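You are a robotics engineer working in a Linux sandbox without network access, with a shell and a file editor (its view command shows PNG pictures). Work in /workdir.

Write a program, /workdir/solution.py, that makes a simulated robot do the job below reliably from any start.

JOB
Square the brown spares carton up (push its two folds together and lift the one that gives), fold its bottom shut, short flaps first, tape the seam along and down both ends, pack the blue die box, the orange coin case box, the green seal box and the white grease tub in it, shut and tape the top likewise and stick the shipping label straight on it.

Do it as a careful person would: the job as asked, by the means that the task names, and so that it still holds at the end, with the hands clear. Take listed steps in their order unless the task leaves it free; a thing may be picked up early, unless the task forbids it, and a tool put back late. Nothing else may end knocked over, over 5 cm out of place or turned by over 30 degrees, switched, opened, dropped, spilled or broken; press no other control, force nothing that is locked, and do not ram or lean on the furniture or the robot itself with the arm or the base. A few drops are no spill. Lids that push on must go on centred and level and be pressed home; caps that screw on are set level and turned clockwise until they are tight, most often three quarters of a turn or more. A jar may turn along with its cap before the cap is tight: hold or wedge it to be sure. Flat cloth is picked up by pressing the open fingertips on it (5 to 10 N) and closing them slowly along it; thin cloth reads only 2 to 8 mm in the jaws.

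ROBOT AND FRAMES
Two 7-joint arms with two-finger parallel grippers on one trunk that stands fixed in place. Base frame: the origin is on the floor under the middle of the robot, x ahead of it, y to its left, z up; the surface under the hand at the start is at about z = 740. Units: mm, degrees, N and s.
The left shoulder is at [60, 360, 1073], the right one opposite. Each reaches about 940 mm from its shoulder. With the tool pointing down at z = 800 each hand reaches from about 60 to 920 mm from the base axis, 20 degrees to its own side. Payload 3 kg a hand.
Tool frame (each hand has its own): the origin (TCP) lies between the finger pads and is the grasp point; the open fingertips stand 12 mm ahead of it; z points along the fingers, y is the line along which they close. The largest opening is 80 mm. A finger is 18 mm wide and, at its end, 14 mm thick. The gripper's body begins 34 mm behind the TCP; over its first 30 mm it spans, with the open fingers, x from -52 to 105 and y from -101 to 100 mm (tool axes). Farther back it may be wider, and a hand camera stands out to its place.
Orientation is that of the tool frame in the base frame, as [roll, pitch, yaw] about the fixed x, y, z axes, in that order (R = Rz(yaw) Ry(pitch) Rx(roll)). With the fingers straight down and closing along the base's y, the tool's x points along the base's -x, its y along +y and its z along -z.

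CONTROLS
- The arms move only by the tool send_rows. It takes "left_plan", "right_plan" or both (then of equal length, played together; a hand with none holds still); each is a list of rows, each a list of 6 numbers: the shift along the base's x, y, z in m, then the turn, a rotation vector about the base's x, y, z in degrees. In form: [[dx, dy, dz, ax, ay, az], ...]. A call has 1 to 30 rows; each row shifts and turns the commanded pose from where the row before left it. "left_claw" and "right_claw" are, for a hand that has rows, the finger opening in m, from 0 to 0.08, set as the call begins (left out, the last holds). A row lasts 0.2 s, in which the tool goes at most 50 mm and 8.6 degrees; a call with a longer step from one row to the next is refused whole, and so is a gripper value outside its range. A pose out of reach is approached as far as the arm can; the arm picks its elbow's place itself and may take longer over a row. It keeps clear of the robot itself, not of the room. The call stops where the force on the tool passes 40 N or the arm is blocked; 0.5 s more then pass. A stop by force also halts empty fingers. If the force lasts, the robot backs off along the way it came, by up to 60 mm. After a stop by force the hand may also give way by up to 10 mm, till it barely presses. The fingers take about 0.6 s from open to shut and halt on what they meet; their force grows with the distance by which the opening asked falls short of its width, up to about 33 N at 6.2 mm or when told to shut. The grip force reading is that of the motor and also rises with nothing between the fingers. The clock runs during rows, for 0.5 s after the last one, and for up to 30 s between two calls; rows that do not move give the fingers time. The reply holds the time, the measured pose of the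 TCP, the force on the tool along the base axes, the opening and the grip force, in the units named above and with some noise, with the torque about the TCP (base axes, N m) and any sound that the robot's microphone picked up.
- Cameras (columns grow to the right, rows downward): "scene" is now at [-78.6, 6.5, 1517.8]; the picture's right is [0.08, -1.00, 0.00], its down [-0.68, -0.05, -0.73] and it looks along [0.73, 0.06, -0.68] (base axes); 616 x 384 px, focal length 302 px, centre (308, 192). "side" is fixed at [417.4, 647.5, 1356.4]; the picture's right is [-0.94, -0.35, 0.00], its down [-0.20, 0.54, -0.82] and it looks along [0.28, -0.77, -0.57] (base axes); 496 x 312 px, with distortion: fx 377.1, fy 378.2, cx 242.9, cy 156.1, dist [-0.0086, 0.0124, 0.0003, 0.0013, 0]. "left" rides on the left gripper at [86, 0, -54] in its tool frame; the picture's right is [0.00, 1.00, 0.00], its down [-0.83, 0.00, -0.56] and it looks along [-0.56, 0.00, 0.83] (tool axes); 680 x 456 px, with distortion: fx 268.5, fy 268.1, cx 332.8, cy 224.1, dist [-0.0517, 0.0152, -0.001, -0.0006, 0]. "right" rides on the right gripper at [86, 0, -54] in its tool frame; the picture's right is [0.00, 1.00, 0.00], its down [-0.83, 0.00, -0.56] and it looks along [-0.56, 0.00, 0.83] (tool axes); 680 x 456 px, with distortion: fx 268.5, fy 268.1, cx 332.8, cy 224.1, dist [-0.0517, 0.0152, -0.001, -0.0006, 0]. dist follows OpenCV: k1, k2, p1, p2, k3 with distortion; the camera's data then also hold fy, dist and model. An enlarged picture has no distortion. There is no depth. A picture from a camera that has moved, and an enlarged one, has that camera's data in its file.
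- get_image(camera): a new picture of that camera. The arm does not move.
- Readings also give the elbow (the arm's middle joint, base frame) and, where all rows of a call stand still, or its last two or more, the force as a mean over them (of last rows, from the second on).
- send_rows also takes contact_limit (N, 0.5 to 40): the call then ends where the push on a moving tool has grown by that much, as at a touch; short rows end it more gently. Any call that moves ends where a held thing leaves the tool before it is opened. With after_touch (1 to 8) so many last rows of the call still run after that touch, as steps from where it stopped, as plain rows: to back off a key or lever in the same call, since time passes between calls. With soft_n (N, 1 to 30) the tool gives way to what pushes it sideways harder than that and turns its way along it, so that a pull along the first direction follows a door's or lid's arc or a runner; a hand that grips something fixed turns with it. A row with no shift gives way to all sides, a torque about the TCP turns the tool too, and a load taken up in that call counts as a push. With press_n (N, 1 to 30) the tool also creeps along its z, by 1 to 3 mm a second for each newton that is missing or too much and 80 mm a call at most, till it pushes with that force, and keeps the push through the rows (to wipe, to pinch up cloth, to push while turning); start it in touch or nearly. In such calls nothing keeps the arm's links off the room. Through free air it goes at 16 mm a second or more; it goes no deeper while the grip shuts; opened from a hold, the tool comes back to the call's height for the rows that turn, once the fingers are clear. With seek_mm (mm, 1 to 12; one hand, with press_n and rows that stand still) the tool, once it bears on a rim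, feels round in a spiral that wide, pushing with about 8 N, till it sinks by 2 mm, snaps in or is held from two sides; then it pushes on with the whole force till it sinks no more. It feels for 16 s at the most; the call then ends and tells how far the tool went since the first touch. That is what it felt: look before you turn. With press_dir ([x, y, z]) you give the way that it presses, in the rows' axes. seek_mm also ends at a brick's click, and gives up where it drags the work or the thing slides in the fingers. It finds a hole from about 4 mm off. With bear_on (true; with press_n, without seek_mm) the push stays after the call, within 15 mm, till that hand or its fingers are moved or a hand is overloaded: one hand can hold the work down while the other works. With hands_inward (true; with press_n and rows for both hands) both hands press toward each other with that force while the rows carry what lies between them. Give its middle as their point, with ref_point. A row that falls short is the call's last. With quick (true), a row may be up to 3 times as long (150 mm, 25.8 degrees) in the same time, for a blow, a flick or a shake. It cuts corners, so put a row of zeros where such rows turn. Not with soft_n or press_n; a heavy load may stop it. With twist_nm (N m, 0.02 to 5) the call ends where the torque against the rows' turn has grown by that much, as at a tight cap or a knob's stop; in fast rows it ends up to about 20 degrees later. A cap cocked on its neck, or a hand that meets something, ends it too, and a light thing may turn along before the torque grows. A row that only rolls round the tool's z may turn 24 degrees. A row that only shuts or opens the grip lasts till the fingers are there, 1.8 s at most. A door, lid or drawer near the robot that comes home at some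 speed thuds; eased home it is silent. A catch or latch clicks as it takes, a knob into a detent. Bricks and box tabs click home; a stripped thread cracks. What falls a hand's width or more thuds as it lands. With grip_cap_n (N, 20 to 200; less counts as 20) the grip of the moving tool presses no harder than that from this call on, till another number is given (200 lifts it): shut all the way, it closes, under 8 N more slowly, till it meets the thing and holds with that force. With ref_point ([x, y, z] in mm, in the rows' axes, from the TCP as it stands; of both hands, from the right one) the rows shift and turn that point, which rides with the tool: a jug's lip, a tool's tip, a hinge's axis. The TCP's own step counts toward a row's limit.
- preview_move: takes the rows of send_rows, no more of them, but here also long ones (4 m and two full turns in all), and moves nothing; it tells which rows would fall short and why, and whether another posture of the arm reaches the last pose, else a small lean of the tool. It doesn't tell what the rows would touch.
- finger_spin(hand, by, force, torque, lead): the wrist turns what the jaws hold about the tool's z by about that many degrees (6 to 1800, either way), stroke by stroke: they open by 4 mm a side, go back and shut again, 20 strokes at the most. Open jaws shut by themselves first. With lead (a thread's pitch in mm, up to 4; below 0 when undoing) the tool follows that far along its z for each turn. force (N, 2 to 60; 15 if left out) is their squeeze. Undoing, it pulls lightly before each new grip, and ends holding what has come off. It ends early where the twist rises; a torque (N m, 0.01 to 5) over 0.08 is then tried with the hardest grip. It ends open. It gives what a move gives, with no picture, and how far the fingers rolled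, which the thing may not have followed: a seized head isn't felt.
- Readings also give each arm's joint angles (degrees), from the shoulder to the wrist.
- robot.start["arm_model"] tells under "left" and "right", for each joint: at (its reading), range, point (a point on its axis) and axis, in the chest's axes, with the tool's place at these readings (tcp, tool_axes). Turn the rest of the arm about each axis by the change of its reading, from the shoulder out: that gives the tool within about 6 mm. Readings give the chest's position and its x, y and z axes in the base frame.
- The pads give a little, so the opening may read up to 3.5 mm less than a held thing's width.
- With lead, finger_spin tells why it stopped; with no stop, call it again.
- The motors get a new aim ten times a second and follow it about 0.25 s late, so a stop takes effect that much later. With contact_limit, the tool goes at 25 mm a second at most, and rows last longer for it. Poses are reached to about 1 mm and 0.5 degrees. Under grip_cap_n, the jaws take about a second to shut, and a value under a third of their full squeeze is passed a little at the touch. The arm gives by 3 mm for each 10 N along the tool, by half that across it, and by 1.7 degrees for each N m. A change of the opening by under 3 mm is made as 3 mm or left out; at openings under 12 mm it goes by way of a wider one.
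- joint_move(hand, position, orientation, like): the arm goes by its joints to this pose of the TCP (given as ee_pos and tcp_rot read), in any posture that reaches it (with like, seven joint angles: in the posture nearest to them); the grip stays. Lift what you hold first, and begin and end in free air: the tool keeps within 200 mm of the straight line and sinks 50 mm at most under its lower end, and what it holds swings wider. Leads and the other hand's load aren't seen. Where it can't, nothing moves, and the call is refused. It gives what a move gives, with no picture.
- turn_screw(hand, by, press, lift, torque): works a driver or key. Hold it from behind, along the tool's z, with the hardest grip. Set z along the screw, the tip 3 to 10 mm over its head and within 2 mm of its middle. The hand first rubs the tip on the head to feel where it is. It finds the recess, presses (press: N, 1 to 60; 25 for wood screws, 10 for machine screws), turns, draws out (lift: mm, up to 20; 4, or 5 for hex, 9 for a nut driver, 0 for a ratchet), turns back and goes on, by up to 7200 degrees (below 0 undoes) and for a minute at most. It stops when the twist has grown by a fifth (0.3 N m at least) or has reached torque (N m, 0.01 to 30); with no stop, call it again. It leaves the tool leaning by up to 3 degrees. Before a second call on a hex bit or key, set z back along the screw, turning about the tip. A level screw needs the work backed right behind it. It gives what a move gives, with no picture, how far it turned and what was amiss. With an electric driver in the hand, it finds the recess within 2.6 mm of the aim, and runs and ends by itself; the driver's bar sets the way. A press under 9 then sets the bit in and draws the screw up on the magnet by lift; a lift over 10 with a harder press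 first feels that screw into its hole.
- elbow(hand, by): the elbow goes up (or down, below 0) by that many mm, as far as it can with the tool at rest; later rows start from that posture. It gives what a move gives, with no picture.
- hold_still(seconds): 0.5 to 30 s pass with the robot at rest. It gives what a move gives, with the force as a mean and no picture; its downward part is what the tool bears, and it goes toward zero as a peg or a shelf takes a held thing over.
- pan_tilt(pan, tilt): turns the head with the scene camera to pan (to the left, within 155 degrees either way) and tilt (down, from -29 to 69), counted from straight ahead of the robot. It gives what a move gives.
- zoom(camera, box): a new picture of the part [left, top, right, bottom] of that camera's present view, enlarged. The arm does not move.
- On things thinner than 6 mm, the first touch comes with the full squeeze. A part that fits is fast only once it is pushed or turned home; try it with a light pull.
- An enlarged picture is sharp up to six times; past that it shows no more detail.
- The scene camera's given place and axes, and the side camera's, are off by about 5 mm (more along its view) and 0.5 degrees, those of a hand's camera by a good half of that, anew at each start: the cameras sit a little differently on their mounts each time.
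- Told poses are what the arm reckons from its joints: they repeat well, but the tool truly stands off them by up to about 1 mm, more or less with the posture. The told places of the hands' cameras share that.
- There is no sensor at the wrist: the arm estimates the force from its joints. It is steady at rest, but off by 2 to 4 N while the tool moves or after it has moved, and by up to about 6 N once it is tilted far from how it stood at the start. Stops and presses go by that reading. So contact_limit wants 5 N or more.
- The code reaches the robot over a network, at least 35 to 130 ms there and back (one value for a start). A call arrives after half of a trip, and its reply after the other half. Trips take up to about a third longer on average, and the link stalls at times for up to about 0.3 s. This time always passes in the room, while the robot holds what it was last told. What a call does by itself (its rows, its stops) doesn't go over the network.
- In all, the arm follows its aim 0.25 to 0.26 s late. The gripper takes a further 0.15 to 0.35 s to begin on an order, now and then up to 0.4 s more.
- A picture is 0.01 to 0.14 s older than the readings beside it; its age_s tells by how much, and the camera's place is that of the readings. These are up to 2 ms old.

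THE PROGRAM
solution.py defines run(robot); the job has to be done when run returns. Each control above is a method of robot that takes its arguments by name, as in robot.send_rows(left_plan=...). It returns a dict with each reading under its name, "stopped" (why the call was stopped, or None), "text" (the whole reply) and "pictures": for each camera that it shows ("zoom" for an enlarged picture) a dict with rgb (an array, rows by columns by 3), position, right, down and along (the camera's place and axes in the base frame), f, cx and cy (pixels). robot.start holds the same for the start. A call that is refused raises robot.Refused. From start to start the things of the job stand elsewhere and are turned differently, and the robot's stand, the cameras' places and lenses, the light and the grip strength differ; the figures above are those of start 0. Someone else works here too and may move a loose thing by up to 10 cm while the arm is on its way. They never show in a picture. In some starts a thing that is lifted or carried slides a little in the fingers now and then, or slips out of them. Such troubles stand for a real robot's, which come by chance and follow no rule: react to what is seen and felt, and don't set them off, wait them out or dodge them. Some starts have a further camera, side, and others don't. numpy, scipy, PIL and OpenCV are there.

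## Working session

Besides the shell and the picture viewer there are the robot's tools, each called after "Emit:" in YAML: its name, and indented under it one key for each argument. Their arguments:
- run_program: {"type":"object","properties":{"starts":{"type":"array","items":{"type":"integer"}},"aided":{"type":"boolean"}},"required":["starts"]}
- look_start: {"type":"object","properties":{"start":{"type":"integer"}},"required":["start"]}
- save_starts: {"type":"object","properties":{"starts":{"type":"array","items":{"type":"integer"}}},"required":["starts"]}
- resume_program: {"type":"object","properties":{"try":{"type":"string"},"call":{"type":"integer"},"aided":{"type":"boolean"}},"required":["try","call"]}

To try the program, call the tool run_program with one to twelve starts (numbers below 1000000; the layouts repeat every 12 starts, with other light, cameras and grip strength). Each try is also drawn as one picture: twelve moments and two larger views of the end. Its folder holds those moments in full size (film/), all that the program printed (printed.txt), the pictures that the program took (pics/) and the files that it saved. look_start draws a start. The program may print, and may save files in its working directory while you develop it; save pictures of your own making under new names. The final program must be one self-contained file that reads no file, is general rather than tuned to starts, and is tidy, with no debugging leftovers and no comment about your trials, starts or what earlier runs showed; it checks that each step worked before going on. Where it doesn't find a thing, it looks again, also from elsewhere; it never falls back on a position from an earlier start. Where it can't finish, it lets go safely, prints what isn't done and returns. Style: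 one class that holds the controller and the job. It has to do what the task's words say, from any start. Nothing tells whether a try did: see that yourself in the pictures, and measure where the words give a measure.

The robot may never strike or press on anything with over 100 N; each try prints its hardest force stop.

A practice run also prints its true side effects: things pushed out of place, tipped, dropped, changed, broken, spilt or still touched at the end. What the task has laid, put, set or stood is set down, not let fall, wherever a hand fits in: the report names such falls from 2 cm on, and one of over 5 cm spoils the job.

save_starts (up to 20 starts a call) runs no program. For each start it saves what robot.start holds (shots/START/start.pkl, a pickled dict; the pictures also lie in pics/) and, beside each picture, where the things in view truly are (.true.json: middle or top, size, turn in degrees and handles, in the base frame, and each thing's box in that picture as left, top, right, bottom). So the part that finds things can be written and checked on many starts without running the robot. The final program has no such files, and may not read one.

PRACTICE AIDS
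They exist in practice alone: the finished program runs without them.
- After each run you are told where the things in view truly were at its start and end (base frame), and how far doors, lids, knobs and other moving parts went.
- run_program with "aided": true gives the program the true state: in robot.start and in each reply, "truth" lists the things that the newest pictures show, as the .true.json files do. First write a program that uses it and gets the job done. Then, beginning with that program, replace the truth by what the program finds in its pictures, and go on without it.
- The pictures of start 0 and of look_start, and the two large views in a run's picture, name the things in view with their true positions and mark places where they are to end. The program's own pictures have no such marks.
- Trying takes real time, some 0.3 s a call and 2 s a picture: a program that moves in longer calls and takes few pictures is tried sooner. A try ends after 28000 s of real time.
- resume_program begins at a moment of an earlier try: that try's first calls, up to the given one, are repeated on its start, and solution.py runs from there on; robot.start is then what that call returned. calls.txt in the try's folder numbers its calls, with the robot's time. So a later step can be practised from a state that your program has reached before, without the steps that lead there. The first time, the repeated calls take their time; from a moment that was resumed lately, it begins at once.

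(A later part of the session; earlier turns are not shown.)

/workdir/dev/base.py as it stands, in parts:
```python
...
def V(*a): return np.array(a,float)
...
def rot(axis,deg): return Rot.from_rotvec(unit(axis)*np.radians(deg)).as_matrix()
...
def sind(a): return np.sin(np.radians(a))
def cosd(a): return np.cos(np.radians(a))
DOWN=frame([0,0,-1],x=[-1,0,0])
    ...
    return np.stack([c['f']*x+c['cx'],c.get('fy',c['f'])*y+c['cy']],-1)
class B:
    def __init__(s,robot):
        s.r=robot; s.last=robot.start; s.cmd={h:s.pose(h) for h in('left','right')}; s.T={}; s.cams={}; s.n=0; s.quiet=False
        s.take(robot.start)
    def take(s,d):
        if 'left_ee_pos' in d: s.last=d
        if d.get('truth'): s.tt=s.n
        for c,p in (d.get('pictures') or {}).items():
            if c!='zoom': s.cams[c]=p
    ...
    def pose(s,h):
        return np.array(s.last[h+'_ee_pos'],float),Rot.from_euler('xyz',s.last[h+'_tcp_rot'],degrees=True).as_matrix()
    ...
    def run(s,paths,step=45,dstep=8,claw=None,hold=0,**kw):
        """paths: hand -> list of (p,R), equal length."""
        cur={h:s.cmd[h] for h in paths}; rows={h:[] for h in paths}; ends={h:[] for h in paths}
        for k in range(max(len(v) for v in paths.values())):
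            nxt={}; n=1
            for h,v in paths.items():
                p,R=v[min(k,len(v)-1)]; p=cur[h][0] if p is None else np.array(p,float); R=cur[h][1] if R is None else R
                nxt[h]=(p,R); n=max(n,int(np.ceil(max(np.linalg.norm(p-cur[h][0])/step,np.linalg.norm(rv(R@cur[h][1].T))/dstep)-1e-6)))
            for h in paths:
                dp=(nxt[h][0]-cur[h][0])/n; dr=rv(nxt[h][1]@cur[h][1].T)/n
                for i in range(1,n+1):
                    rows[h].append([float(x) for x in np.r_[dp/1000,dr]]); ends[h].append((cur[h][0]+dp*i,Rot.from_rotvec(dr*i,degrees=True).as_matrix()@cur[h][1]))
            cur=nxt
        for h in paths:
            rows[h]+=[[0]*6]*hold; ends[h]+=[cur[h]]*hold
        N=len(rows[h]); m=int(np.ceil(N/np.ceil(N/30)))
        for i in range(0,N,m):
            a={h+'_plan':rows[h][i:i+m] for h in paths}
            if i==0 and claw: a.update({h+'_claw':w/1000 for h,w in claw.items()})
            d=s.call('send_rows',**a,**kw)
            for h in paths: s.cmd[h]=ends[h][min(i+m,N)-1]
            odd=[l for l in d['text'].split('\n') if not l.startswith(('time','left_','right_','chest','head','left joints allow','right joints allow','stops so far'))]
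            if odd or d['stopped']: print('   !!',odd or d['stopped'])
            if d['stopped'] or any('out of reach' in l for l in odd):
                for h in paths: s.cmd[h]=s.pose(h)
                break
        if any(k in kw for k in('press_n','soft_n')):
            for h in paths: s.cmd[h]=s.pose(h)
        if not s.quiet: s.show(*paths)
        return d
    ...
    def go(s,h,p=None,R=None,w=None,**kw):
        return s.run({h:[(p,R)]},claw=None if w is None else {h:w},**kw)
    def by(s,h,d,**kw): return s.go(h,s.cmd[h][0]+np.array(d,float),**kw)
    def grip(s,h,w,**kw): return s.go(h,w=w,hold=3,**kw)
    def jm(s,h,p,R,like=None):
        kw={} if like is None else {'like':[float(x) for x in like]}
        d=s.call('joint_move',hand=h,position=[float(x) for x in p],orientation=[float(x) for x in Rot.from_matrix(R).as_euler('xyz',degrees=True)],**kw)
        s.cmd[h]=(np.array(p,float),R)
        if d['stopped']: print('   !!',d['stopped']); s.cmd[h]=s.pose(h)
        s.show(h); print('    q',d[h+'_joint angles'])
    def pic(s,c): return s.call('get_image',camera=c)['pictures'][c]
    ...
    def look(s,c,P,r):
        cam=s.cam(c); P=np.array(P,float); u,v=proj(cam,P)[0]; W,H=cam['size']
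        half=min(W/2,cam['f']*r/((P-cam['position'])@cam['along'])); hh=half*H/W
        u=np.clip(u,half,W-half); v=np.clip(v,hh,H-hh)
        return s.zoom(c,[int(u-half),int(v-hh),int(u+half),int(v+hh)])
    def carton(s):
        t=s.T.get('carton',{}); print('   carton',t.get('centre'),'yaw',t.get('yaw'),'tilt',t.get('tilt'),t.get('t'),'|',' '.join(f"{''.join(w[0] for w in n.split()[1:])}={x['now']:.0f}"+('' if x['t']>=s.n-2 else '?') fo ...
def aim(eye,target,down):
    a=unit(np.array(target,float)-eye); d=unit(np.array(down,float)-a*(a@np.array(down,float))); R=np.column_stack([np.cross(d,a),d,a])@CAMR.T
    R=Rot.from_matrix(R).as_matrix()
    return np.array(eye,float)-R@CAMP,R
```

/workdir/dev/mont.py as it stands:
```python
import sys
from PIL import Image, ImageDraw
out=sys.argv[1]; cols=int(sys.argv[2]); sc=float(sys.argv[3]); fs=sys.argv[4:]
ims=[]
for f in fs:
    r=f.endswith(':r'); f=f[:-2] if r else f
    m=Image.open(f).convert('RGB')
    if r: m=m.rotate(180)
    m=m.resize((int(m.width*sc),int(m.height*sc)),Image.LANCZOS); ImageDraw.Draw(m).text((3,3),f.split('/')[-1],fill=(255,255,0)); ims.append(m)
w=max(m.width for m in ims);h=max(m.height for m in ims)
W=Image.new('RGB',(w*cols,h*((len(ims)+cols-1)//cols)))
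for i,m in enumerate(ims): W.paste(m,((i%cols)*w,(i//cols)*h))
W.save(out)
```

```bash
cd /workdir/dev; ./pr 8; ./zm 3 1 1 3
```

```text
#1 l [759.2 -35.6 804.7] e[0.2 1.4 1.4] a0.3 F[1.2 2.1 0.6] w0.0 r [ 654.3 -426.9  803.6] e[-0.2  0.4  0.1] a0.3 F[-0.4  1.1  1.2] w0.0
#2 l [757.3 -35.5 754.5] e[-1.7  1.5  1.2] a0.2 F[ 0.5  0.9 -0.3] w0.0 r [ 654.5 -427.3  753.3] e[ 0.  -0.  -0.2] a0.4 F[-1.2  1.4  0.1] w0.0
   !! ['left hand out of reach, approached as far as the arm can: row 1 (row 1: the arm is stretched; short by 4.0 mm and 0.0 degrees)']
#3 l [757.4 -35.5 754.5] e[0. 0. 0.] a0.0 F[ 0.4  0.8 -0.3] w0.0 r [ 655.2 -425.1  753.3] e[0. 0. 0.] a0.0 F[-1.1  0.4 -0.4] w0.0
   !! ['left hand out of reach, approached as far as the arm can: row 5 (row 5: the arm is stretched; short by 4.0 mm and 0.0 degrees)']
#4 l [754.5 -40.2 754. ] e[0. 0. 0.] a0.0 F[2.  6.5 2.9] w0.0 r [ 657.9 -416.4  765.9] e[0. 0. 0.] a0.0 F[-1.9 -4.6 -1. ] w0.0
   carton [732.0, -158.0, 743.0] yaw -105.0 tilt 1 5 | bbf=0 fbf=0 lbf=0 rbf=-0 btf=0 ftf=0 ltf=0 bw=178 lw=2
   !! ['left hand out of reach, approached as far as the arm can: row 5 (row 5: the arm is stretched; short by 3.0 mm and 0.0 degrees)']
```

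View /tmp/m.png

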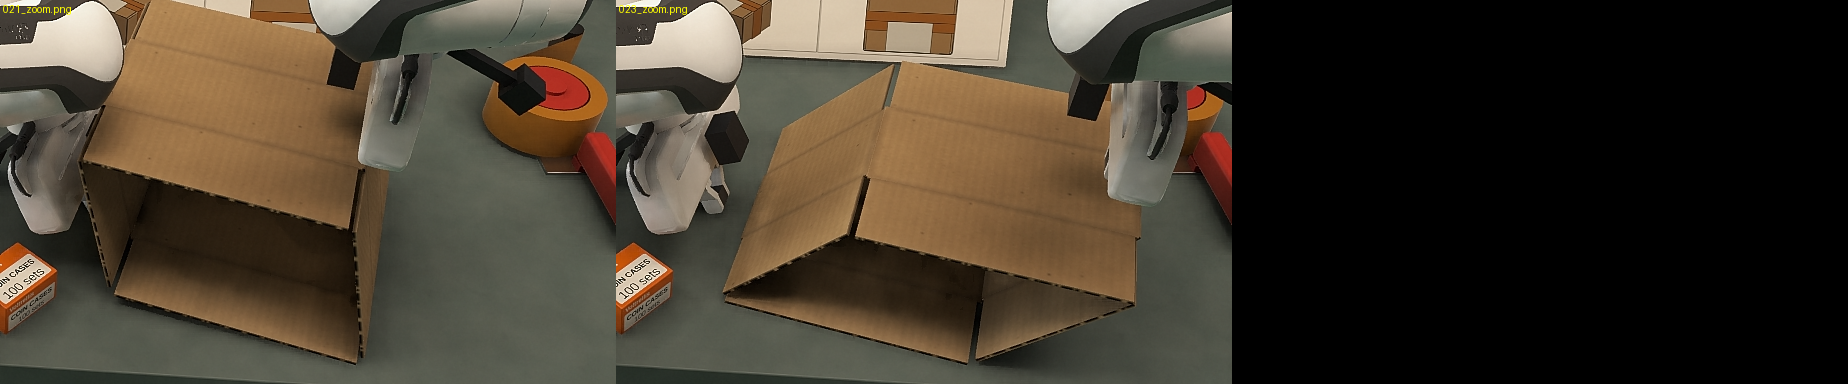

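```bash
cd /workdir/dev; cat > gun.py <<'E'
ROLLER=V(-200,-33,0)
def gunpose(P,t,phi):
    R=np.column_stack([cosd(phi)*t+sind(phi)*Z,-sind(phi)*t+cosd(phi)*Z,np.cross(t,Z)])
    return P-R@ROLLER,R
def gunrep(b):
    t=b.T.get('red tape gun'); p,R=b.pose('right')
    print('   gun handle',R.T@(V(*t['handles'][0])-p),'centre',R.T@(V(*t['centre'])-p),t['t'])
def takegun(b):
    u=V(cosd(4),sind(4),0); g=V(784,-541,769)+35*u; R=rot(Z,4)@DOWN
    b.go('right',g+60*Z,R,w=60); b.go('right',g,step=12); b.grip('right',0)
    b.by('right',[0,0,60],step=15)
    return g,R
E
cat > e1.py <<'E'
def run(robot):
    b=B(robot)
    takegun(b)
    c=V(731,-161,740); u=V(cosd(-105),sind(-105),0); v=np.cross(Z,u); t=-u
    b.go('right',[600,-400,1050],DOWN)
    P=c+u*220-v*0+Z*(12.5+12)
    b.jm('right',*gunpose(P+Z*60,t,60))
    b.go('left',c-u*70-v*60+Z*50,rot(Z,-15+0)@rot(X,-20)@DOWN,w=0); b.by('left',-Z*40,step=2,contact_limit=10); b.by('left',-Z*3)
    b.go('right',*gunpose(P+Z*10,t,60),step=10)
    b.look('scene',P+Z*50,200); gunrep(b)
    b.go('right',*gunpose(P-Z*15,t,60),step=2,contact_limit=5); b.pic('scene'); gunrep(b)
    b.by('right',-Z*2,hold=2); b.look('scene',P,100); gunrep(b)
    for i in range(3):
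        b.by('right',t*30,step=5); b.look('scene',P+t*40,120); gunrep(b); b.carton()
    b.by('right',Z*20,step=3);b.look('scene',P+t*60,120); gunrep(b)
    b.by('right',t*20,step=3);b.look('scene',P+t*60,120); gunrep(b)
    print(b.T.keys())
    p,R=b.cmd['right']; P1=p+R@ROLLER
    for phi in(80,100,120,135):
        b.go('right',*gunpose(P1,t,phi),step=8); b.look('scene',P+t*80,120); gunrep(b)
    b.by('right',Z*30,step=3);b.look('scene',P+t*60,120); gunrep(b); b.carton()
E
./mk gun.py e1.py
```

```text
(no output)
```

Emit:
run_program:
  starts: [0]
  aided: true

```text
start 0: the program ran to its end; ended at 50 s after 35 calls; force stops 0; side effects: sp carton left bottom is still touched; sp gun is still touched; picture: runs/011_start0/film.png
truly, at the start (base frame, mm): brown spares carton middle [731.0, -161.0, 742.0], turned -105.0 degrees; blue die box middle [618.0, 131.0, 760.0], turned -73.0 degrees; brown spares carton inside top [688.0, -149.0, 818.0], turned -105.0 degrees; orange coin case box middle [624.0, 32.0, 757.0], turned -41.0 degrees; green seal box middle [724.0, 100.0, 752.0], turned -23.0 degrees; white grease tub middle [645.0, 223.0, 759.0], turned 169.0 degrees; shipping label middle [839.0, 260.0, 815.0], turned -95.0 degrees; brown spares carton back bottom flap middle [607.0, -283.0, 751.0], turned to 0.0 degrees (shut 90.0, open 0.0); brown spares carton back wall middle [693.0, -306.0, 751.0], turned to 178.0 degrees (shut 90.0, open 0.0); brown spares carton right bottom flap middle [602.0, -318.0, 744.0], turned to -0.0 degrees (shut 90.0, open 0.0); brown spares carton front bottom flap middle [645.0, -138.0, 742.0], turned to 0.0 degrees (shut 90.0, open 0.0); brown spares carton left bottom flap middle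 [658.0, -105.0, 748.0], turned to 0.0 degrees (shut 90.0, open 0.0); brown spares carton left wall middle [740.0, -127.0, 748.0], turned to 2.0 degrees (shut 90.0, open 0.0); brown spares carton back top flap middle [779.0, -328.0, 751.0], turned to 0.0 degrees (shut 90.0, open 0.0); brown spares carton front top flap middle [817.0, -183.0, 742.0], turned to 0.0 degrees (shut 90.0, open 0.0); brown spares carton left top flap middle [822.0, -148.0, 748.0], turned to 0.0 degrees (shut 90.0, open 0.0)
truly, at the end (base frame, mm): brown spares carton middle [732.0, -161.0, 742.0], turned -105.0 degrees; blue die box middle [618.0, 131.0, 760.0], turned -73.0 degrees; brown spares carton inside top [689.0, -149.0, 818.0], turned -105.0 degrees; orange coin case box middle [624.0, 32.0, 757.0], turned -41.0 degrees; green seal box middle [724.0, 100.0, 752.0], turned -23.0 degrees; white grease tub middle [645.0, 223.0, 759.0], turned 169.0 degrees; shipping label middle [839.0, 260.0, 815.0], turned -95.0 degrees; brown spares carton left bottom flap middle [659.0, -105.0, 748.0], turned to 0.3 degrees (shut 90.0, open 0.0); brown spares carton left wall middle [741.0, -127.0, 748.0], turned to 2.0 degrees (shut 90.0, open 0.0); brown spares carton front bottom flap middle [646.0, -138.0, 742.0], turned to 0.0 degrees (shut 90.0, open 0.0); red tape gun middle [663.0, -416.0, 878.0], turned 75.0 degrees; brown spares carton left top flap middle [823.0, -149.0, 748.0], turned to 0.0 degrees (shut 90.0, open 0.0); brown spares carton front top flap middle [817.0, -184.0, 742.0], turned to 0.0 degrees (shut 90.0, open 0.0); brown spares carton back bottom flap middle [607.0, -282.0, 751.0], turned to 0.0 degrees (shut 90.0, open 0.0); brown spares carton back wall middle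 [693.0, -305.0, 751.0], turned to 178.0 degrees (shut 90.0, open 0.0); brown spares carton right bottom flap middle [602.0, -317.0, 744.0], turned to -0.0 degrees (shut 90.0, open 0.0)
truly, parts that move: brown spares carton back bottom flap turns from 90 (shut) to 0 (open) degrees: 0 at the start, 0 to 0 on the way, 0 at the end; brown spares carton back wall turns from 90 (shut) to 0 (open) degrees: 178 at the start, 178 to 178 on the way, 178 at the end; brown spares carton right bottom flap turns from 90 (shut) to 0 (open) degrees: -0 at the start, -0 to -0 on the way, -0 at the end; brown spares carton front bottom flap turns from 90 (shut) to 0 (open) degrees: 0 at the start, 0 to 0 on the way, 0 at the end; brown spares carton left bottom flap turns from 90 (shut) to 0 (open) degrees: 0 at the start, 0 to 0.3 on the way, 0.3 at the end; brown spares carton left wall turns from 90 (shut) to 0 (open) degrees: 2 at the start, 2 to 2 on the way, 2 at the end; brown spares carton back top flap turns from 90 (shut) to 0 (open) degrees: 0 at the start, 0 to 0 on the way, 0 at the end; brown spares carton front top flap turns from 90 (shut) to 0 (open) degrees: 0 at the start, 0 to 0 on the way, 0 at the end
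ong as the tool got"]
#12 r [ 692.5 -304.5  955.1] e[0. 0. 0.] a0.0 F[ 0.7  3.3 -4.6] w22.0
   gun handle [34.4  0.3  0. ] centre [-59.9  17.2   0.2] 13
#14 r [ 692.5 -304.3  954.3] e[0.  0.2 1.2] a0.1 F[ 1.1  3.9 -0.9] w22.0
   gun handle [34.2  0.4  0.1] centre [-59.3  17.7   0.3] 15
#16 r [ 700.3 -275.9  953.6] e[ 0.  -0.4  0.5] a0.8 F[ 0.1  2.4 -0.1] w22.0
   gun handle [34.2  0.1  0.1] centre [-59.1  17.6   0.7] 17
   carton [731.0, -161.0, 742.0] yaw -105.0 tilt 0 17 | bbf=0 fbf=0 lbf=0 rbf=-0? btf=0 ftf=0 ltf=0 bw=178 lw=2
#18 r [ 707.6 -247.5  954. ] e[-0.4 -1.   0.9] a0.6 F[-0.7  1.9  0.5] w22.0
   gun handle [34.1 -0.6 -0.3] centre [-59.1  17.2   0.2] 19
   carton [731.0, -161.0, 742.0] yaw -105.0 tilt 0 19 | bbf=0 fbf=0 lbf=0 rbf=-0? btf=0 ftf=0 ltf=0 bw=178 lw=2
#20 r [ 716.4 -224.6  954.4] e[ 0.6 -7.   1.3] a0.9 F[ -1.7 -11.    2.8] w22.0
   gun handle [34.2  0.2  0.1] centre [-59.3  17.1   0.1] 21
   carton [733.0, -158.0, 742.0] yaw -105.0 tilt 0 21 | bbf=0 fbf=0 lbf=0 rbf=-0? btf=0 ftf=0 ltf=0 bw=178 lw=2
#22 r [ 715.5 -218.9  972.2] e[-0.3 -1.3 -0.9] a0.4 F[-1.6  0.4 -6.5] w22.0
   gun handle [34.6 -0.2 -0.1] centre [-58.9  17.4   0.1] 23
#24 r [ 716.5 -215.9  973.7] e[ -4.5 -17.7   0.6] a0.4 F[-1.6 -0.8 -4.3] w22.0
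   gun handle [34.1 -0.6 -0.1] centre [-59.3  17.4   0.2] 25
dict_keys(['carton', 'blue die box', 'carton inside', 'orange coin case box', 'green seal box', 'white grease tub', 'shipping label', 'carton back bottom flap', 'carton back wall', 'carton right bottom flap', 'carton front bottom flap', 'carton left bottom flap', 'carton left wall', 'carton back top flap', 'carton front top flap', 'carton left top flap', 'red tape gun'])
#26 r [ 698.5 -282.7  986.5] e[ -4.3 -17.    0.2] a0.2 F[-1.4  3.4 -7.5] w22.0
   gun handle [34.  -0.  -0.1] centre [-59.4  17.4  -0.3] 27
#28 r [ 680.7 -350.3  974.9] e[ -4.1 -17.5   0. ] a0.4 F[ 0.6  4.4 -5.1] w22.0
   gun handle [33.6 -0.  -0.1] centre [-59.7  17.8   0. ] 29
#30 r [ 664.2 -409.5  940.9] e[ -4.7 -17.5   0.5] a0.3 F[-0.7  3.4 -6.3] w22.0
   gun handle [33.7  0.1  0.1] centre [-59.3  17.2   0.1] 31
#32 r [ 654.9 -444.2  902.4] e[ -4.7 -17.2   0.7] a0.1 F[ 0.1  5.2 -6.6] w22.0
   gun handle [34.7 -0.1  0.5] centre [-58.5  17.1   0.4] 33
#34 r [ 655.1 -444.5  932. ] e[ -4.5 -17.5   0.3] a0.2 F[ 0.2  4.1 -8. ] w22.0
   gun handle [34.1  0.1  0.2] centre [-59.   17.5   0.3] 35
   carton [732.0, -161.0, 742.0] yaw -105.0 tilt 0 35 | bbf=0 fbf=0 lbf=0 rbf=-0 btf=0? ftf=0 ltf=0 bw=178 lw=2
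```

```bash
cd /workdir/dev; ./pr 24; ./zm 3 1 1 12
```

```text
#1 r [ 817.5 -538.6  829. ] e[-1.4 -0.   0. ] a0.2 F[-0.9  1.  -0.9] w60.0
#2 r [ 818.9 -538.2  770.1] e[-0.   0.4  1.1] a0.1 F[-0.6  0.3  0.2] w60.0
#3 r [ 818.6 -538.2  769.3] e[-0.3  0.4  0.3] a0.1 F[ 1.1 -0.2 -0.7] w22.0
#4 r [ 818.6 -538.5  829.3] e[-0.3  0.1  0.3] a0.3 F[-0.1  2.  -4.6] w22.0
#5 r [ 599.8 -400.2 1050.1] e[-0.2 -0.2  0.1] a0.1 F[ 0.7  1.3 -4.8] w22.0
#6 r [ 692.3 -305.2 1014.2] e[-0.2 -0.7 -0. ] a0.1 F[ 1.1  3.3 -7. ] w22.0
    q [27.7, 12.5, -16.7, 132.7, -148.1, 57.4, -44.5]
#7 l [691.2 -78.2 790.9] e[ 0.  -0.3  0.9] a0.2 F[-1.1  2.   3.7] w0.0
   !! ["stopped in row 18 (left hand): the force on the tool changed by as much as was asked; the commanded pose now lies on the row's line, as far along as the tool got"]
#8 l [692.1 -78.3 763.6] e[0. 0. 0.] a0.0 F[-0.9  0.9  5.4] w0.0
#9 l [692.1 -78.3 763.2] e[0.  0.  2.6] a0.1 F[-1.2  1.2  9.7] w0.0
#10 r [ 691.8 -305.1  964.5] e[-0.7 -0.6  0.3] a0.2 F[ 1.   3.1 -5.6] w22.0
   gun handle [33.9  0.3 -0.1] centre [-58.9  17.2   0.7] 11
   !! ["stopped in row 8 (right hand): the force on the tool changed by as much as was asked; the commanded pose now lies on the row's line, as far along as the tool got"]
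#12 r [ 692.5 -304.5  955.1] e[0. 0. 0.] a0.0 F[ 0.7  3.3 -4.6] w22.0
   gun handle [34.4  0.3  0. ] centre [-59.9  17.2   0.2] 13
#14 r [ 692.5 -304.3  954.3] e[0.  0.2 1.2] a0.1 F[ 1.1  3.9 -0.9] w22.0
   gun handle [34.2  0.4  0.1] centre [-59.3  17.7   0.3] 15
#16 r [ 700.3 -275.9  953.6] e[ 0.  -0.4  0.5] a0.8 F[ 0.1  2.4 -0.1] w22.0
   gun handle [34.2  0.1  0.1] centre [-59.1  17.6   0.7] 17
   carton [731.0, -161.0, 742.0] yaw -105.0 tilt 0 17 | bbf=0 fbf=0 lbf=0 rbf=-0? btf=0 ftf=0 ltf=0 bw=178 lw=2
#18 r [ 707.6 -247.5  954. ] e[-0.4 -1.   0.9] a0.6 F[-0.7  1.9  0.5] w22.0
   gun handle [34.1 -0.6 -0.3] centre [-59.1  17.2   0.2] 19
   carton [731.0, -161.0, 742.0] yaw -105.0 tilt 0 19 | bbf=0 fbf=0 lbf=0 rbf=-0? btf=0 ftf=0 ltf=0 bw=178 lw=2
```

View /tmp/m.png

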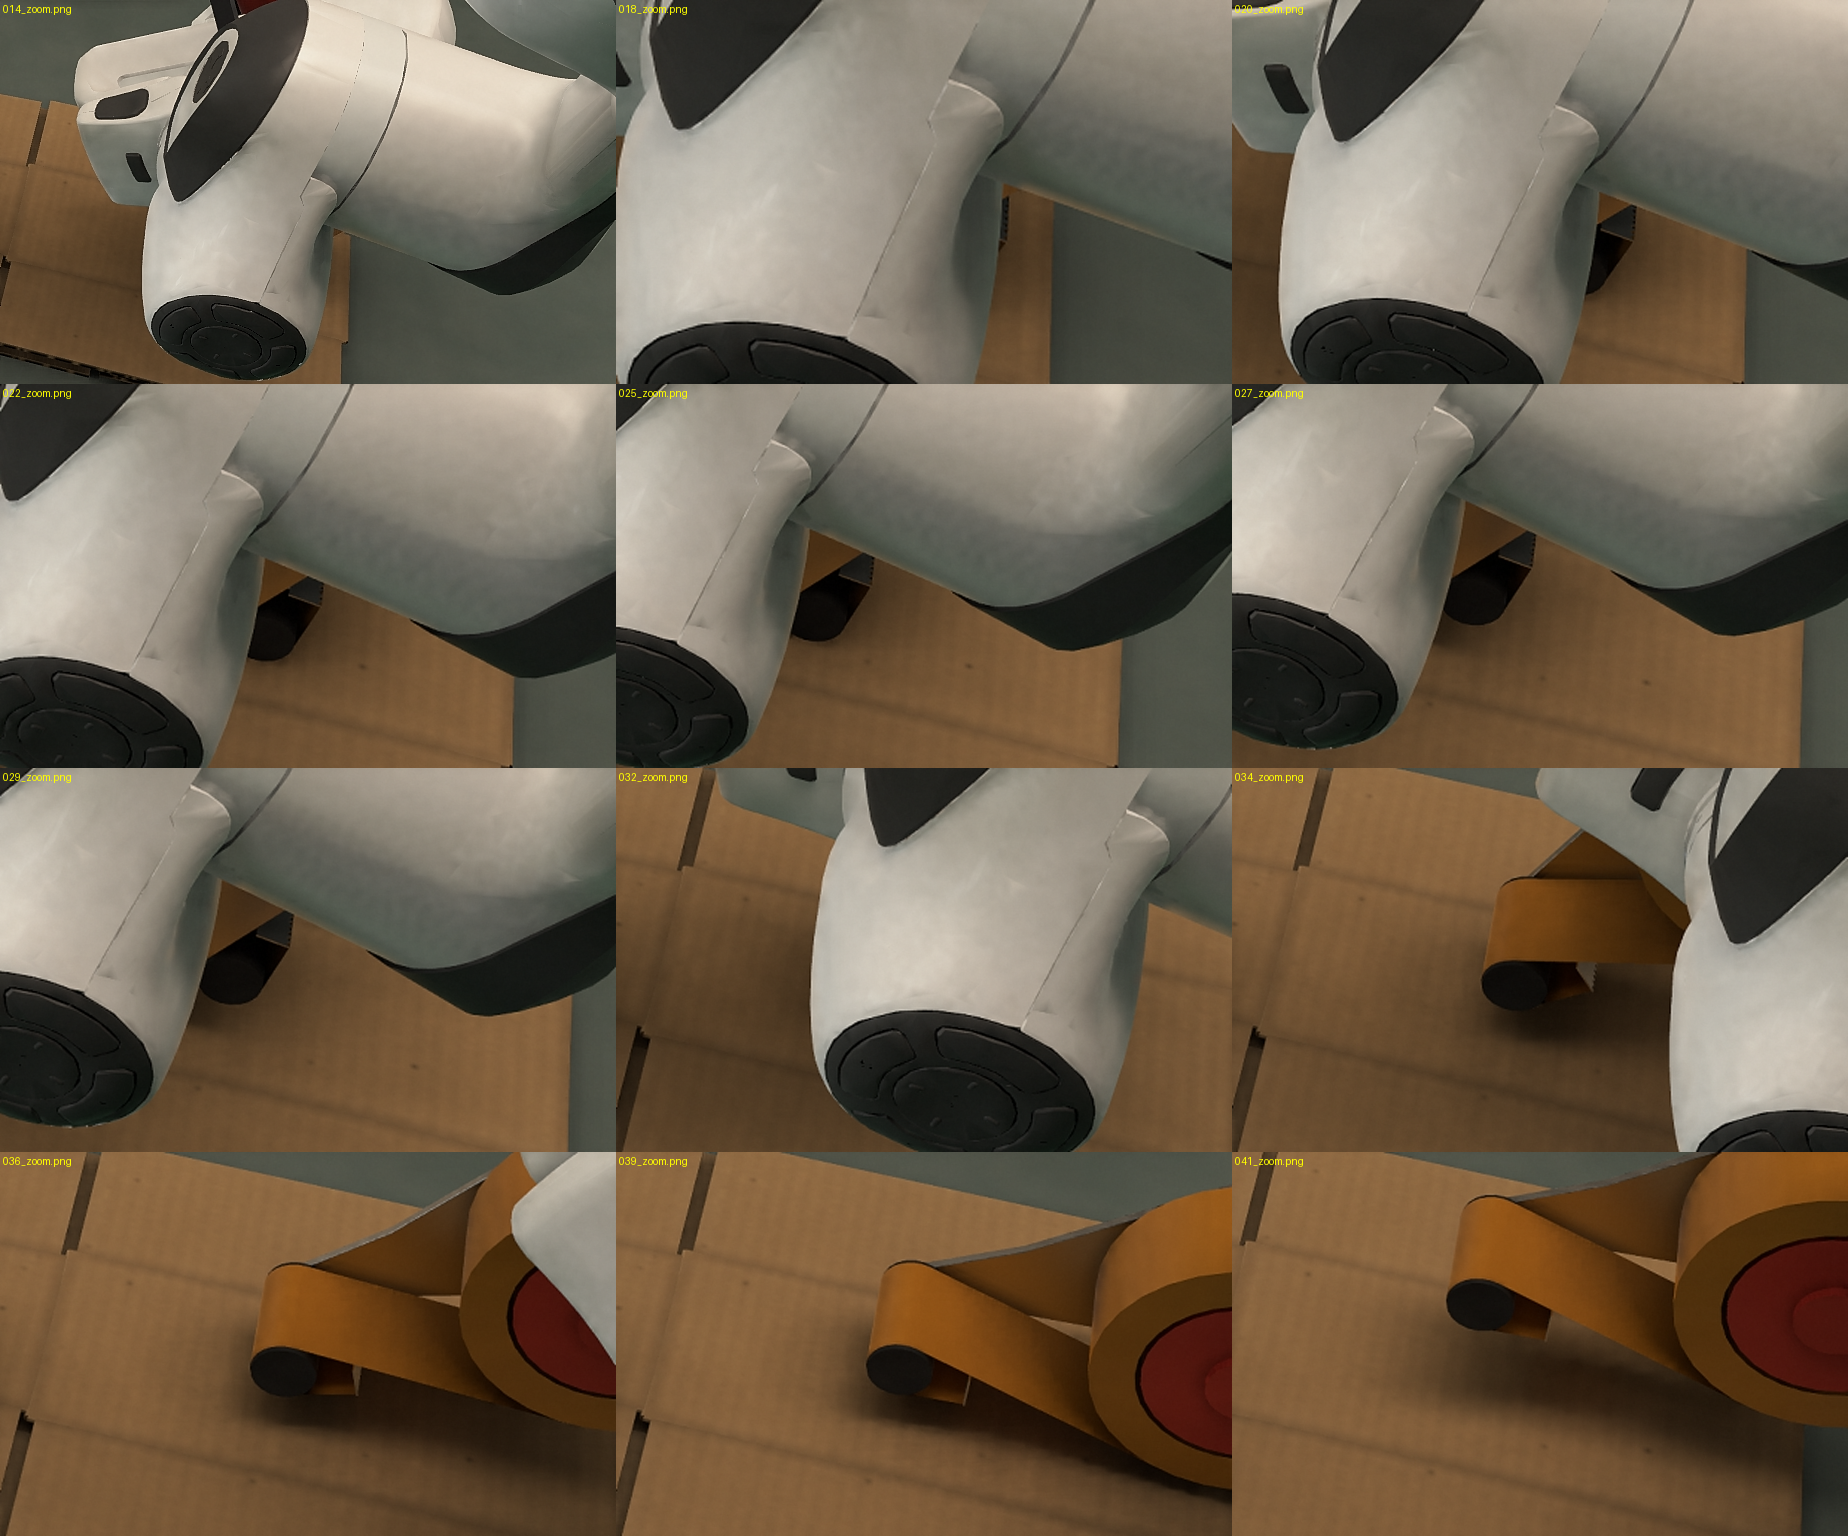

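```bash
cd /workdir/dev; python3 - <<'E'
s=open('base.py').read()
s=s.replace("""if not l.startswith(('time','left_','right_','chest','head','left joints allow','right joints allow','stops so far'))]""","""if not l.startswith(KNOWN)]""")
s=s.replace("class B:","""KNOWN=('time:','chest','head pan','left joints allow','right joints allow','stops so far')+tuple(h+k for h in('left_','right_') for k in('ee_pos','tcp_rot','ft_force','moment','grip_width','grasp_force','joint angles','elbow:'))
class B:""")
open('base.py','w').write(s)
E
cat > e1.py <<'E'
def run(robot):
    b=B(robot)
    takegun(b)
    c=V(731,-161,740); u=V(cosd(-105),sind(-105),0); v=np.cross(Z,u); t=-u
    b.go('right',[600,-400,1050],DOWN)
    P=c+u*230-v*0+Z*(12.5+12)
    b.jm('right',*gunpose(P+Z*60,t,80))
    b.jm('left',*aim(V(480,50,850),P+t*40,[0,0,1]))
    b.go('right',*gunpose(P+Z*10,t,80),step=10)
    b.go('right',*gunpose(P-Z*15,t,80),step=2,contact_limit=5)
    for i in range(4):
        b.by('right',-Z*3,hold=4)
        b.by('right',t*20,step=4); b.look('left',P+t*40,100); gunrep(b)
    print(b.last['text'])
    p,R=b.cmd['right']; P1=p+R@ROLLER+Z*6
    for phi in(100,120,135):
        b.go('right',*gunpose(P1,t,phi),step=8); b.by('right',t*15,step=4);P1+=t*15; b.look('left',P+t*80,100); gunrep(b)
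    b.by('right',Z*30,step=3);b.look('left',P+t*60,100); gunrep(b); b.carton()
E
./mk gun.py e1.py
```

```text
(no output)
```

Emit:
run_program:
  starts: [0]
  aided: true

```text
start 0: the program ran to its end; ended at 49 s after 32 calls; force stops 0; side effects: sp gun is still touched; picture: runs/012_start0/film.png
truly, at the start (base frame, mm): brown spares carton middle [731.0, -161.0, 742.0], turned -105.0 degrees; blue die box middle [618.0, 131.0, 760.0], turned -73.0 degrees; brown spares carton inside top [688.0, -149.0, 818.0], turned -105.0 degrees; orange coin case box middle [624.0, 32.0, 757.0], turned -41.0 degrees; green seal box middle [724.0, 100.0, 752.0], turned -23.0 degrees; white grease tub middle [645.0, 223.0, 759.0], turned 169.0 degrees; shipping label middle [839.0, 260.0, 815.0], turned -95.0 degrees; brown spares carton back bottom flap middle [607.0, -283.0, 751.0], turned to 0.0 degrees (shut 90.0, open 0.0); brown spares carton back wall middle [693.0, -306.0, 751.0], turned to 178.0 degrees (shut 90.0, open 0.0); brown spares carton right bottom flap middle [602.0, -318.0, 744.0], turned to -0.0 degrees (shut 90.0, open 0.0); brown spares carton front bottom flap middle [645.0, -138.0, 742.0], turned to 0.0 degrees (shut 90.0, open 0.0); brown spares carton left bottom flap middle [658.0, -105.0, 748.0], turned to 0.0 degrees (shut 90.0, open 0.0); brown spares carton left wall middle [740.0, -127.0, 748.0], turned to 2.0 degrees (shut 90.0, open 0.0); brown spares carton back top flap middle [779.0, -328.0, 751.0], turned to 0.0 degrees (shut 90.0, open 0.0); brown spares carton front top flap middle [817.0, -183.0, 742.0], turned to 0.0 degrees (shut 90.0, open 0.0); brown spares carton left top flap middle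 [822.0, -148.0, 748.0], turned to 0.0 degrees (shut 90.0, open 0.0)
truly, at the end (base frame, mm): brown spares carton middle [731.0, -159.0, 742.0], turned -105.0 degrees; blue die box middle [618.0, 131.0, 760.0], turned -73.0 degrees; brown spares carton inside top [688.0, -148.0, 818.0], turned -105.0 degrees; orange coin case box middle [624.0, 32.0, 757.0], turned -41.0 degrees; green seal box middle [724.0, 100.0, 752.0], turned -23.0 degrees; white grease tub middle [645.0, 223.0, 759.0], turned 169.0 degrees; shipping label middle [839.0, 260.0, 815.0], turned -95.0 degrees; red tape gun middle [666.0, -394.0, 852.0], turned 78.0 degrees; brown spares carton right wall middle [684.0, -338.0, 744.0], turned to 2.0 degrees (shut 90.0, open 0.0); brown spares carton left bottom flap middle [658.0, -103.0, 748.0], turned to 0.0 degrees (shut 90.0, open 0.0); brown spares carton back wall middle [693.0, -304.0, 751.0], turned to 178.0 degrees (shut 90.0, open 0.0); brown spares carton right bottom flap middle [602.0, -316.0, 744.0], turned to 0.0 degrees (shut 90.0, open 0.0); brown spares carton right top flap middle [766.0, -360.0, 744.0], turned to 0.1 degrees (shut 90.0, open 0.0); brown spares carton front bottom flap middle [645.0, -136.0, 742.0], turned to 0.0 degrees (shut 90.0, open 0.0); brown spares carton back bottom flap middle [607.0, -281.0, 751.0], turned to 0.0 degrees (shut 90.0, open 0.0); brown spares carton back top flap middle [779.0, -327.0, 751.0], turned to 0.0 degrees (shut 90.0, open 0.0)
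truly, parts that move: brown spares carton back bottom flap turns from 90 (shut) to 0 (open) degrees: 0 at the start, 0 to 0 on the way, 0 at the end; brown spares carton back wall turns from 90 (shut) to 0 (open) degrees: 178 at the start, 178 to 178 on the way, 178 at the end; brown spares carton right bottom flap turns from 90 (shut) to 0 (open) degrees: -0 at the start, -0 to -0 on the way, 0 at the end; brown spares carton front bottom flap turns from 90 (shut) to 0 (open) degrees: 0 at the start, 0 to 0 on the way, 0 at the end; brown spares carton left bottom flap turns from 90 (shut) to 0 (open) degrees: 0 at the start, 0 to 0 on the way, 0 at the end; brown spares carton left wall turns from 90 (shut) to 0 (open) degrees: 2 at the start, 2 to 2 on the way, 2 at the end; brown spares carton back top flap turns from 90 (shut) to 0 (open) degrees: 0 at the start, 0 to 0 on the way, 0 at the end; brown spares carton front top flap turns from 90 (shut) to 0 (open) degrees: 0 at the start, 0 to 0 on the way, 0 at the end
65, 1.01, 11.34]']
#13 r [ 677.9 -361.8  964.6] e[0.4 0.2 6. ] a0.4 F[-0.6  1.  11.4] w22.0
#14 r [ 683.3 -342.6  965.2] e[0.6 0.1 6.6] a0.8 F[-0.5  0.  11.8] w22.0
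   gun handle [34.3  0.5  0.4] centre [-59.4  17.5   0.8] 15
   !! ['left_mean force: [-0.1, 3.43, 0.32]', 'right_mean force: [-1.42, 0.06, 18.54]']
#16 r [ 684.  -342.4  965.3] e[1.3 0.3 9.7] a0.7 F[-1.5  0.1 18.5] w22.0
#17 r [ 688.9 -324.   965.6] e[ 1.1 -0.7 10. ] a1.4 F[-1.2 -2.  18.8] w22.0
   gun handle [34.2 -0.8  0.6] centre [-59.1  17.8   0.1] 18
   !! ['left_mean force: [-0.1, 3.41, 0.31]', 'right_mean force: [-1.76, -0.83, 25.76]']
#19 r [ 689.8 -323.7  965.4] e[ 2.  -0.4 12.8] a1.3 F[-1.9 -0.8 25.8] w22.0
#20 r [ 694.8 -304.1  962.9] e[ 1.8 -0.1 10.3] a1.9 F[ 1.2 -0.8 18.4] w23.5
   gun handle [35.5 -3.3  0. ] centre [-56.7  23.2  -0.6] 21
time: 35.6
left_ee_pos: [525.0, -37.9, 872.8]
left_tcp_rot: [179.9, 45.0, 117.1]
left_ft_force: [-0.1, 3.4, 0.4]
left_moment: [-0.21, 0.05, -0.2]
left_grip_width: 80.0
left_grasp_force: 0.0
left_joint angles: [-8.5, 39.2, 45.7, 135.1, -3.4, -21.3, -38.3]
left_elbow: [310.0, 338.1, 1281.0]
right_ee_pos: [694.8, -304.1, 962.9]
right_tcp_rot: [85.4, -78.4, 79.2]
right_ft_force: [1.2, -0.8, 18.4]
right_moment: [-1.21, 0.48, -0.11]
right_grip_width: 23.5
right_grasp_force: 33.1
right_joint angles: [37.1, 21.6, -25.1, 131.3, -147.0, 61.5, -19.0]
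right_elbow: [228.9, -275.9, 1338.9]
right joints allow a turn about the tool's z of: [140.0, -260.0]
chest position: [-0.4, 0.1, 1072.8]
chest axes: [[1.0, 0.0, 0.0005], [0.0, 1.0, -0.0002], [-0.0005, 0.0002, 1.0]]
head pan, tilt: [4.4, 42.8]
#22 r [ 674.1 -369.6  949.5] e[-1.   1.2  2.4] a0.7 F[0.5 3.6 0.1] w22.3
#23 r [ 678.9 -355.4  950. ] e[-0.1  0.9  2.9] a0.8 F[-0.8  1.8  2.7] w22.3
   gun handle [37.   2.   0.5] centre [-57.1  15.8  -1. ] 24
#25 r [ 661.6 -414.   912.9] e[-1.5  1.5  0.3] a0.7 F[ 0.4  4.4 -1.2] w22.3
#26 r [ 666.  -400.3  913.7] e[-1.   0.8  1.1] a0.7 F[-0.6  0.8 -0.5] w22.3
   gun handle [37.3  1.6  0.3] centre [-56.9  15.1  -0.3] 27
#28 r [ 658.1 -436.   884.1] e[ 0.5  0.  10.1] a1.5 F[-4.8  2.1 21.6] w22.3
#29 r [ 660.9 -427.1  886.7] e[-0.6 -5.6 12.7] a1.3 F[-8.3 -7.4 27. ] w22.0
   gun handle [37.3  0.6  1.6] centre [-56.4  17.7  -2. ] 30
#31 r [ 660.3 -420.5  903.9] e[-1.2  1.  -0.1] a0.4 F[-0.2  3.5 -6.6] w22.0
   gun handle [38.2  0.   1.7] centre [-55.9  17.4  -1.4] 32
   carton [731.0, -159.0, 742.0] yaw -105.0 tilt 0 32 | bbf=0 fbf=0 lbf=0 rbf=0 btf=0 ftf=0 ltf=0? bw=178 lw=2
```

```bash
cd /workdir/dev; ./pr 24 | tail -15; python3 mont.py /tmp/m.png 3 .8 $(ls $(ls -d ../runs/*/ | tail -1)/pics/*zoom.png | sed 's/$/:r/')
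```

```text
    q [-8.4, 39.2, 45.7, 135.1, -3.3, -21.3, -38.4]
#8 r [ 672.2 -381.5  976.8] e[ 0.2 -0.5 -0.4] a0.1 F[ 0.2  3.3 -4.2] w22.0
   !! ["stopped in row 10 (right hand): the force on the tool changed by as much as was asked; the commanded pose now lies on the row's line, as far along as the tool got"]
#9 r [ 672.3 -381.3  964.6] e[0. 0. 0.] a0.0 F[-0.4  3.8 -6.1] w22.0
   !! ['left_mean force: [-0.06, 3.39, 0.3]', 'right_mean force: [-0.83, 3.85, 1.19]']
#10 r [ 672.5 -381.3  964.4] e[0.2 0.  2.8] a0.1 F[-0.8  3.9  1.1] w22.0
#11 r [ 677.6 -361.9  964.7] e[0.1 0.1 3.1] a0.4 F[0.  1.  3.9] w22.0
   gun handle [33.8 -0.  -0.1] centre [-59.8  17.5   0.6] 12
   !! ['left_mean force: [-0.08, 3.41, 0.31]', 'right_mean force: [-0.65, 1.01, 11.34]']
#13 r [ 677.9 -361.8  964.6] e[0.4 0.2 6. ] a0.4 F[-0.6  1.  11.4] w22.0
#14 r [ 683.3 -342.6  965.2] e[0.6 0.1 6.6] a0.8 F[-0.5  0.  11.8] w22.0
   gun handle [34.3  0.5  0.4] centre [-59.4  17.5   0.8] 15
   !! ['left_mean force: [-0.1, 3.43, 0.32]', 'right_mean force: [-1.42, 0.06, 18.54]']
#16 r [ 684.  -342.4  965.3] e[1.3 0.3 9.7] a0.7 F[-1.5  0.1 18.5] w22.0
#17 r [ 688.9 -324.   965.6] e[ 1.1 -0.7 10. ] a1.4 F[-1.2 -2.  18.8] w22.0
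```

View /tmp/m.png

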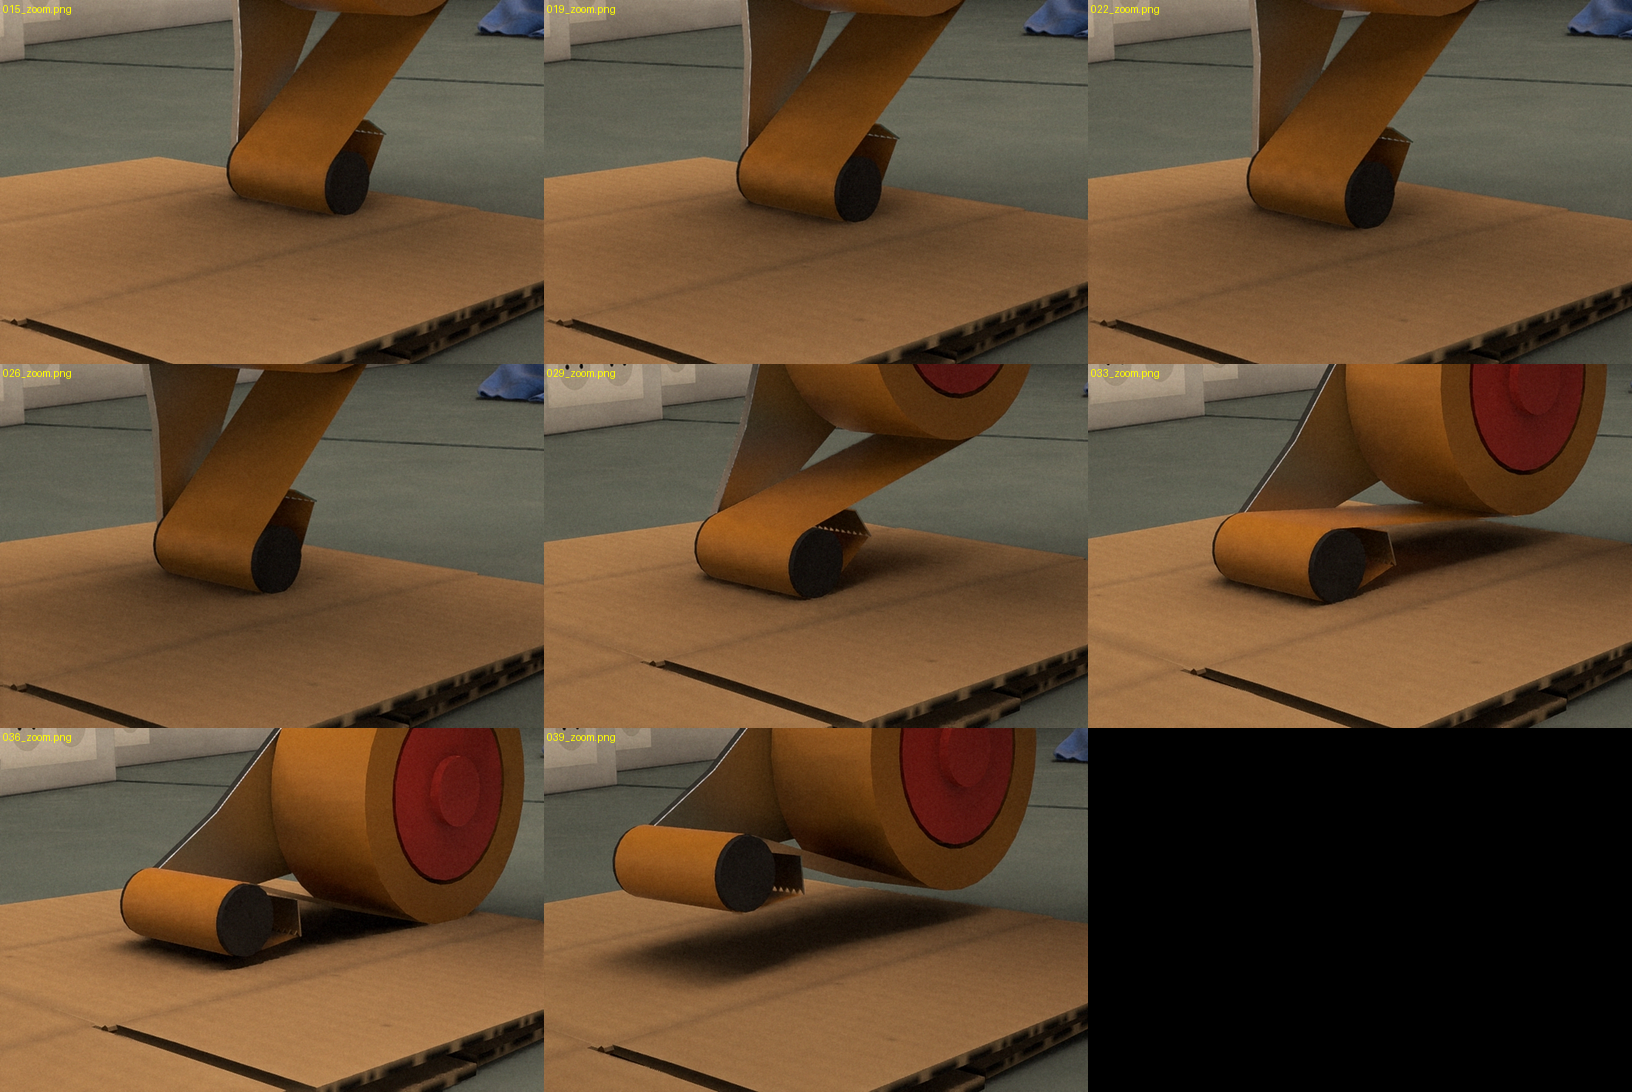

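```bash
cd /workdir/dev; sed -i "s/'elbow:'))/'elbow:','mean force'))/" base.py; cat > e1.py <<'E'
def run(robot):
    b=B(robot)
    takegun(b)
    c=V(731,-161,740); u=V(cosd(-105),sind(-105),0); v=np.cross(Z,u); t=-v
    b.go('right',[600,-400,1050],DOWN)
    P=c-u*35+v*10+Z*(10+12)
    b.jm('right',*gunpose(P+Z*60,t,80))
    b.jm('left',*aim(V(640,200,880),P+t*40,[0,0,1]))
    b.go('right',*gunpose(P+Z*10,t,80),step=10)
    b.go('right',*gunpose(P-Z*15,t,80),step=2,contact_limit=5)
    b.by('right',-Z*4,hold=4)
    for i in range(4):
        b.by('right',t*25,step=4); b.look('left',P+t*40,100); gunrep(b)
    b.by('right',Z*30,step=3);b.look('left',P+t*60,100); gunrep(b); b.carton()
E
./mk gun.py e1.py
```

```text
(no output)
```

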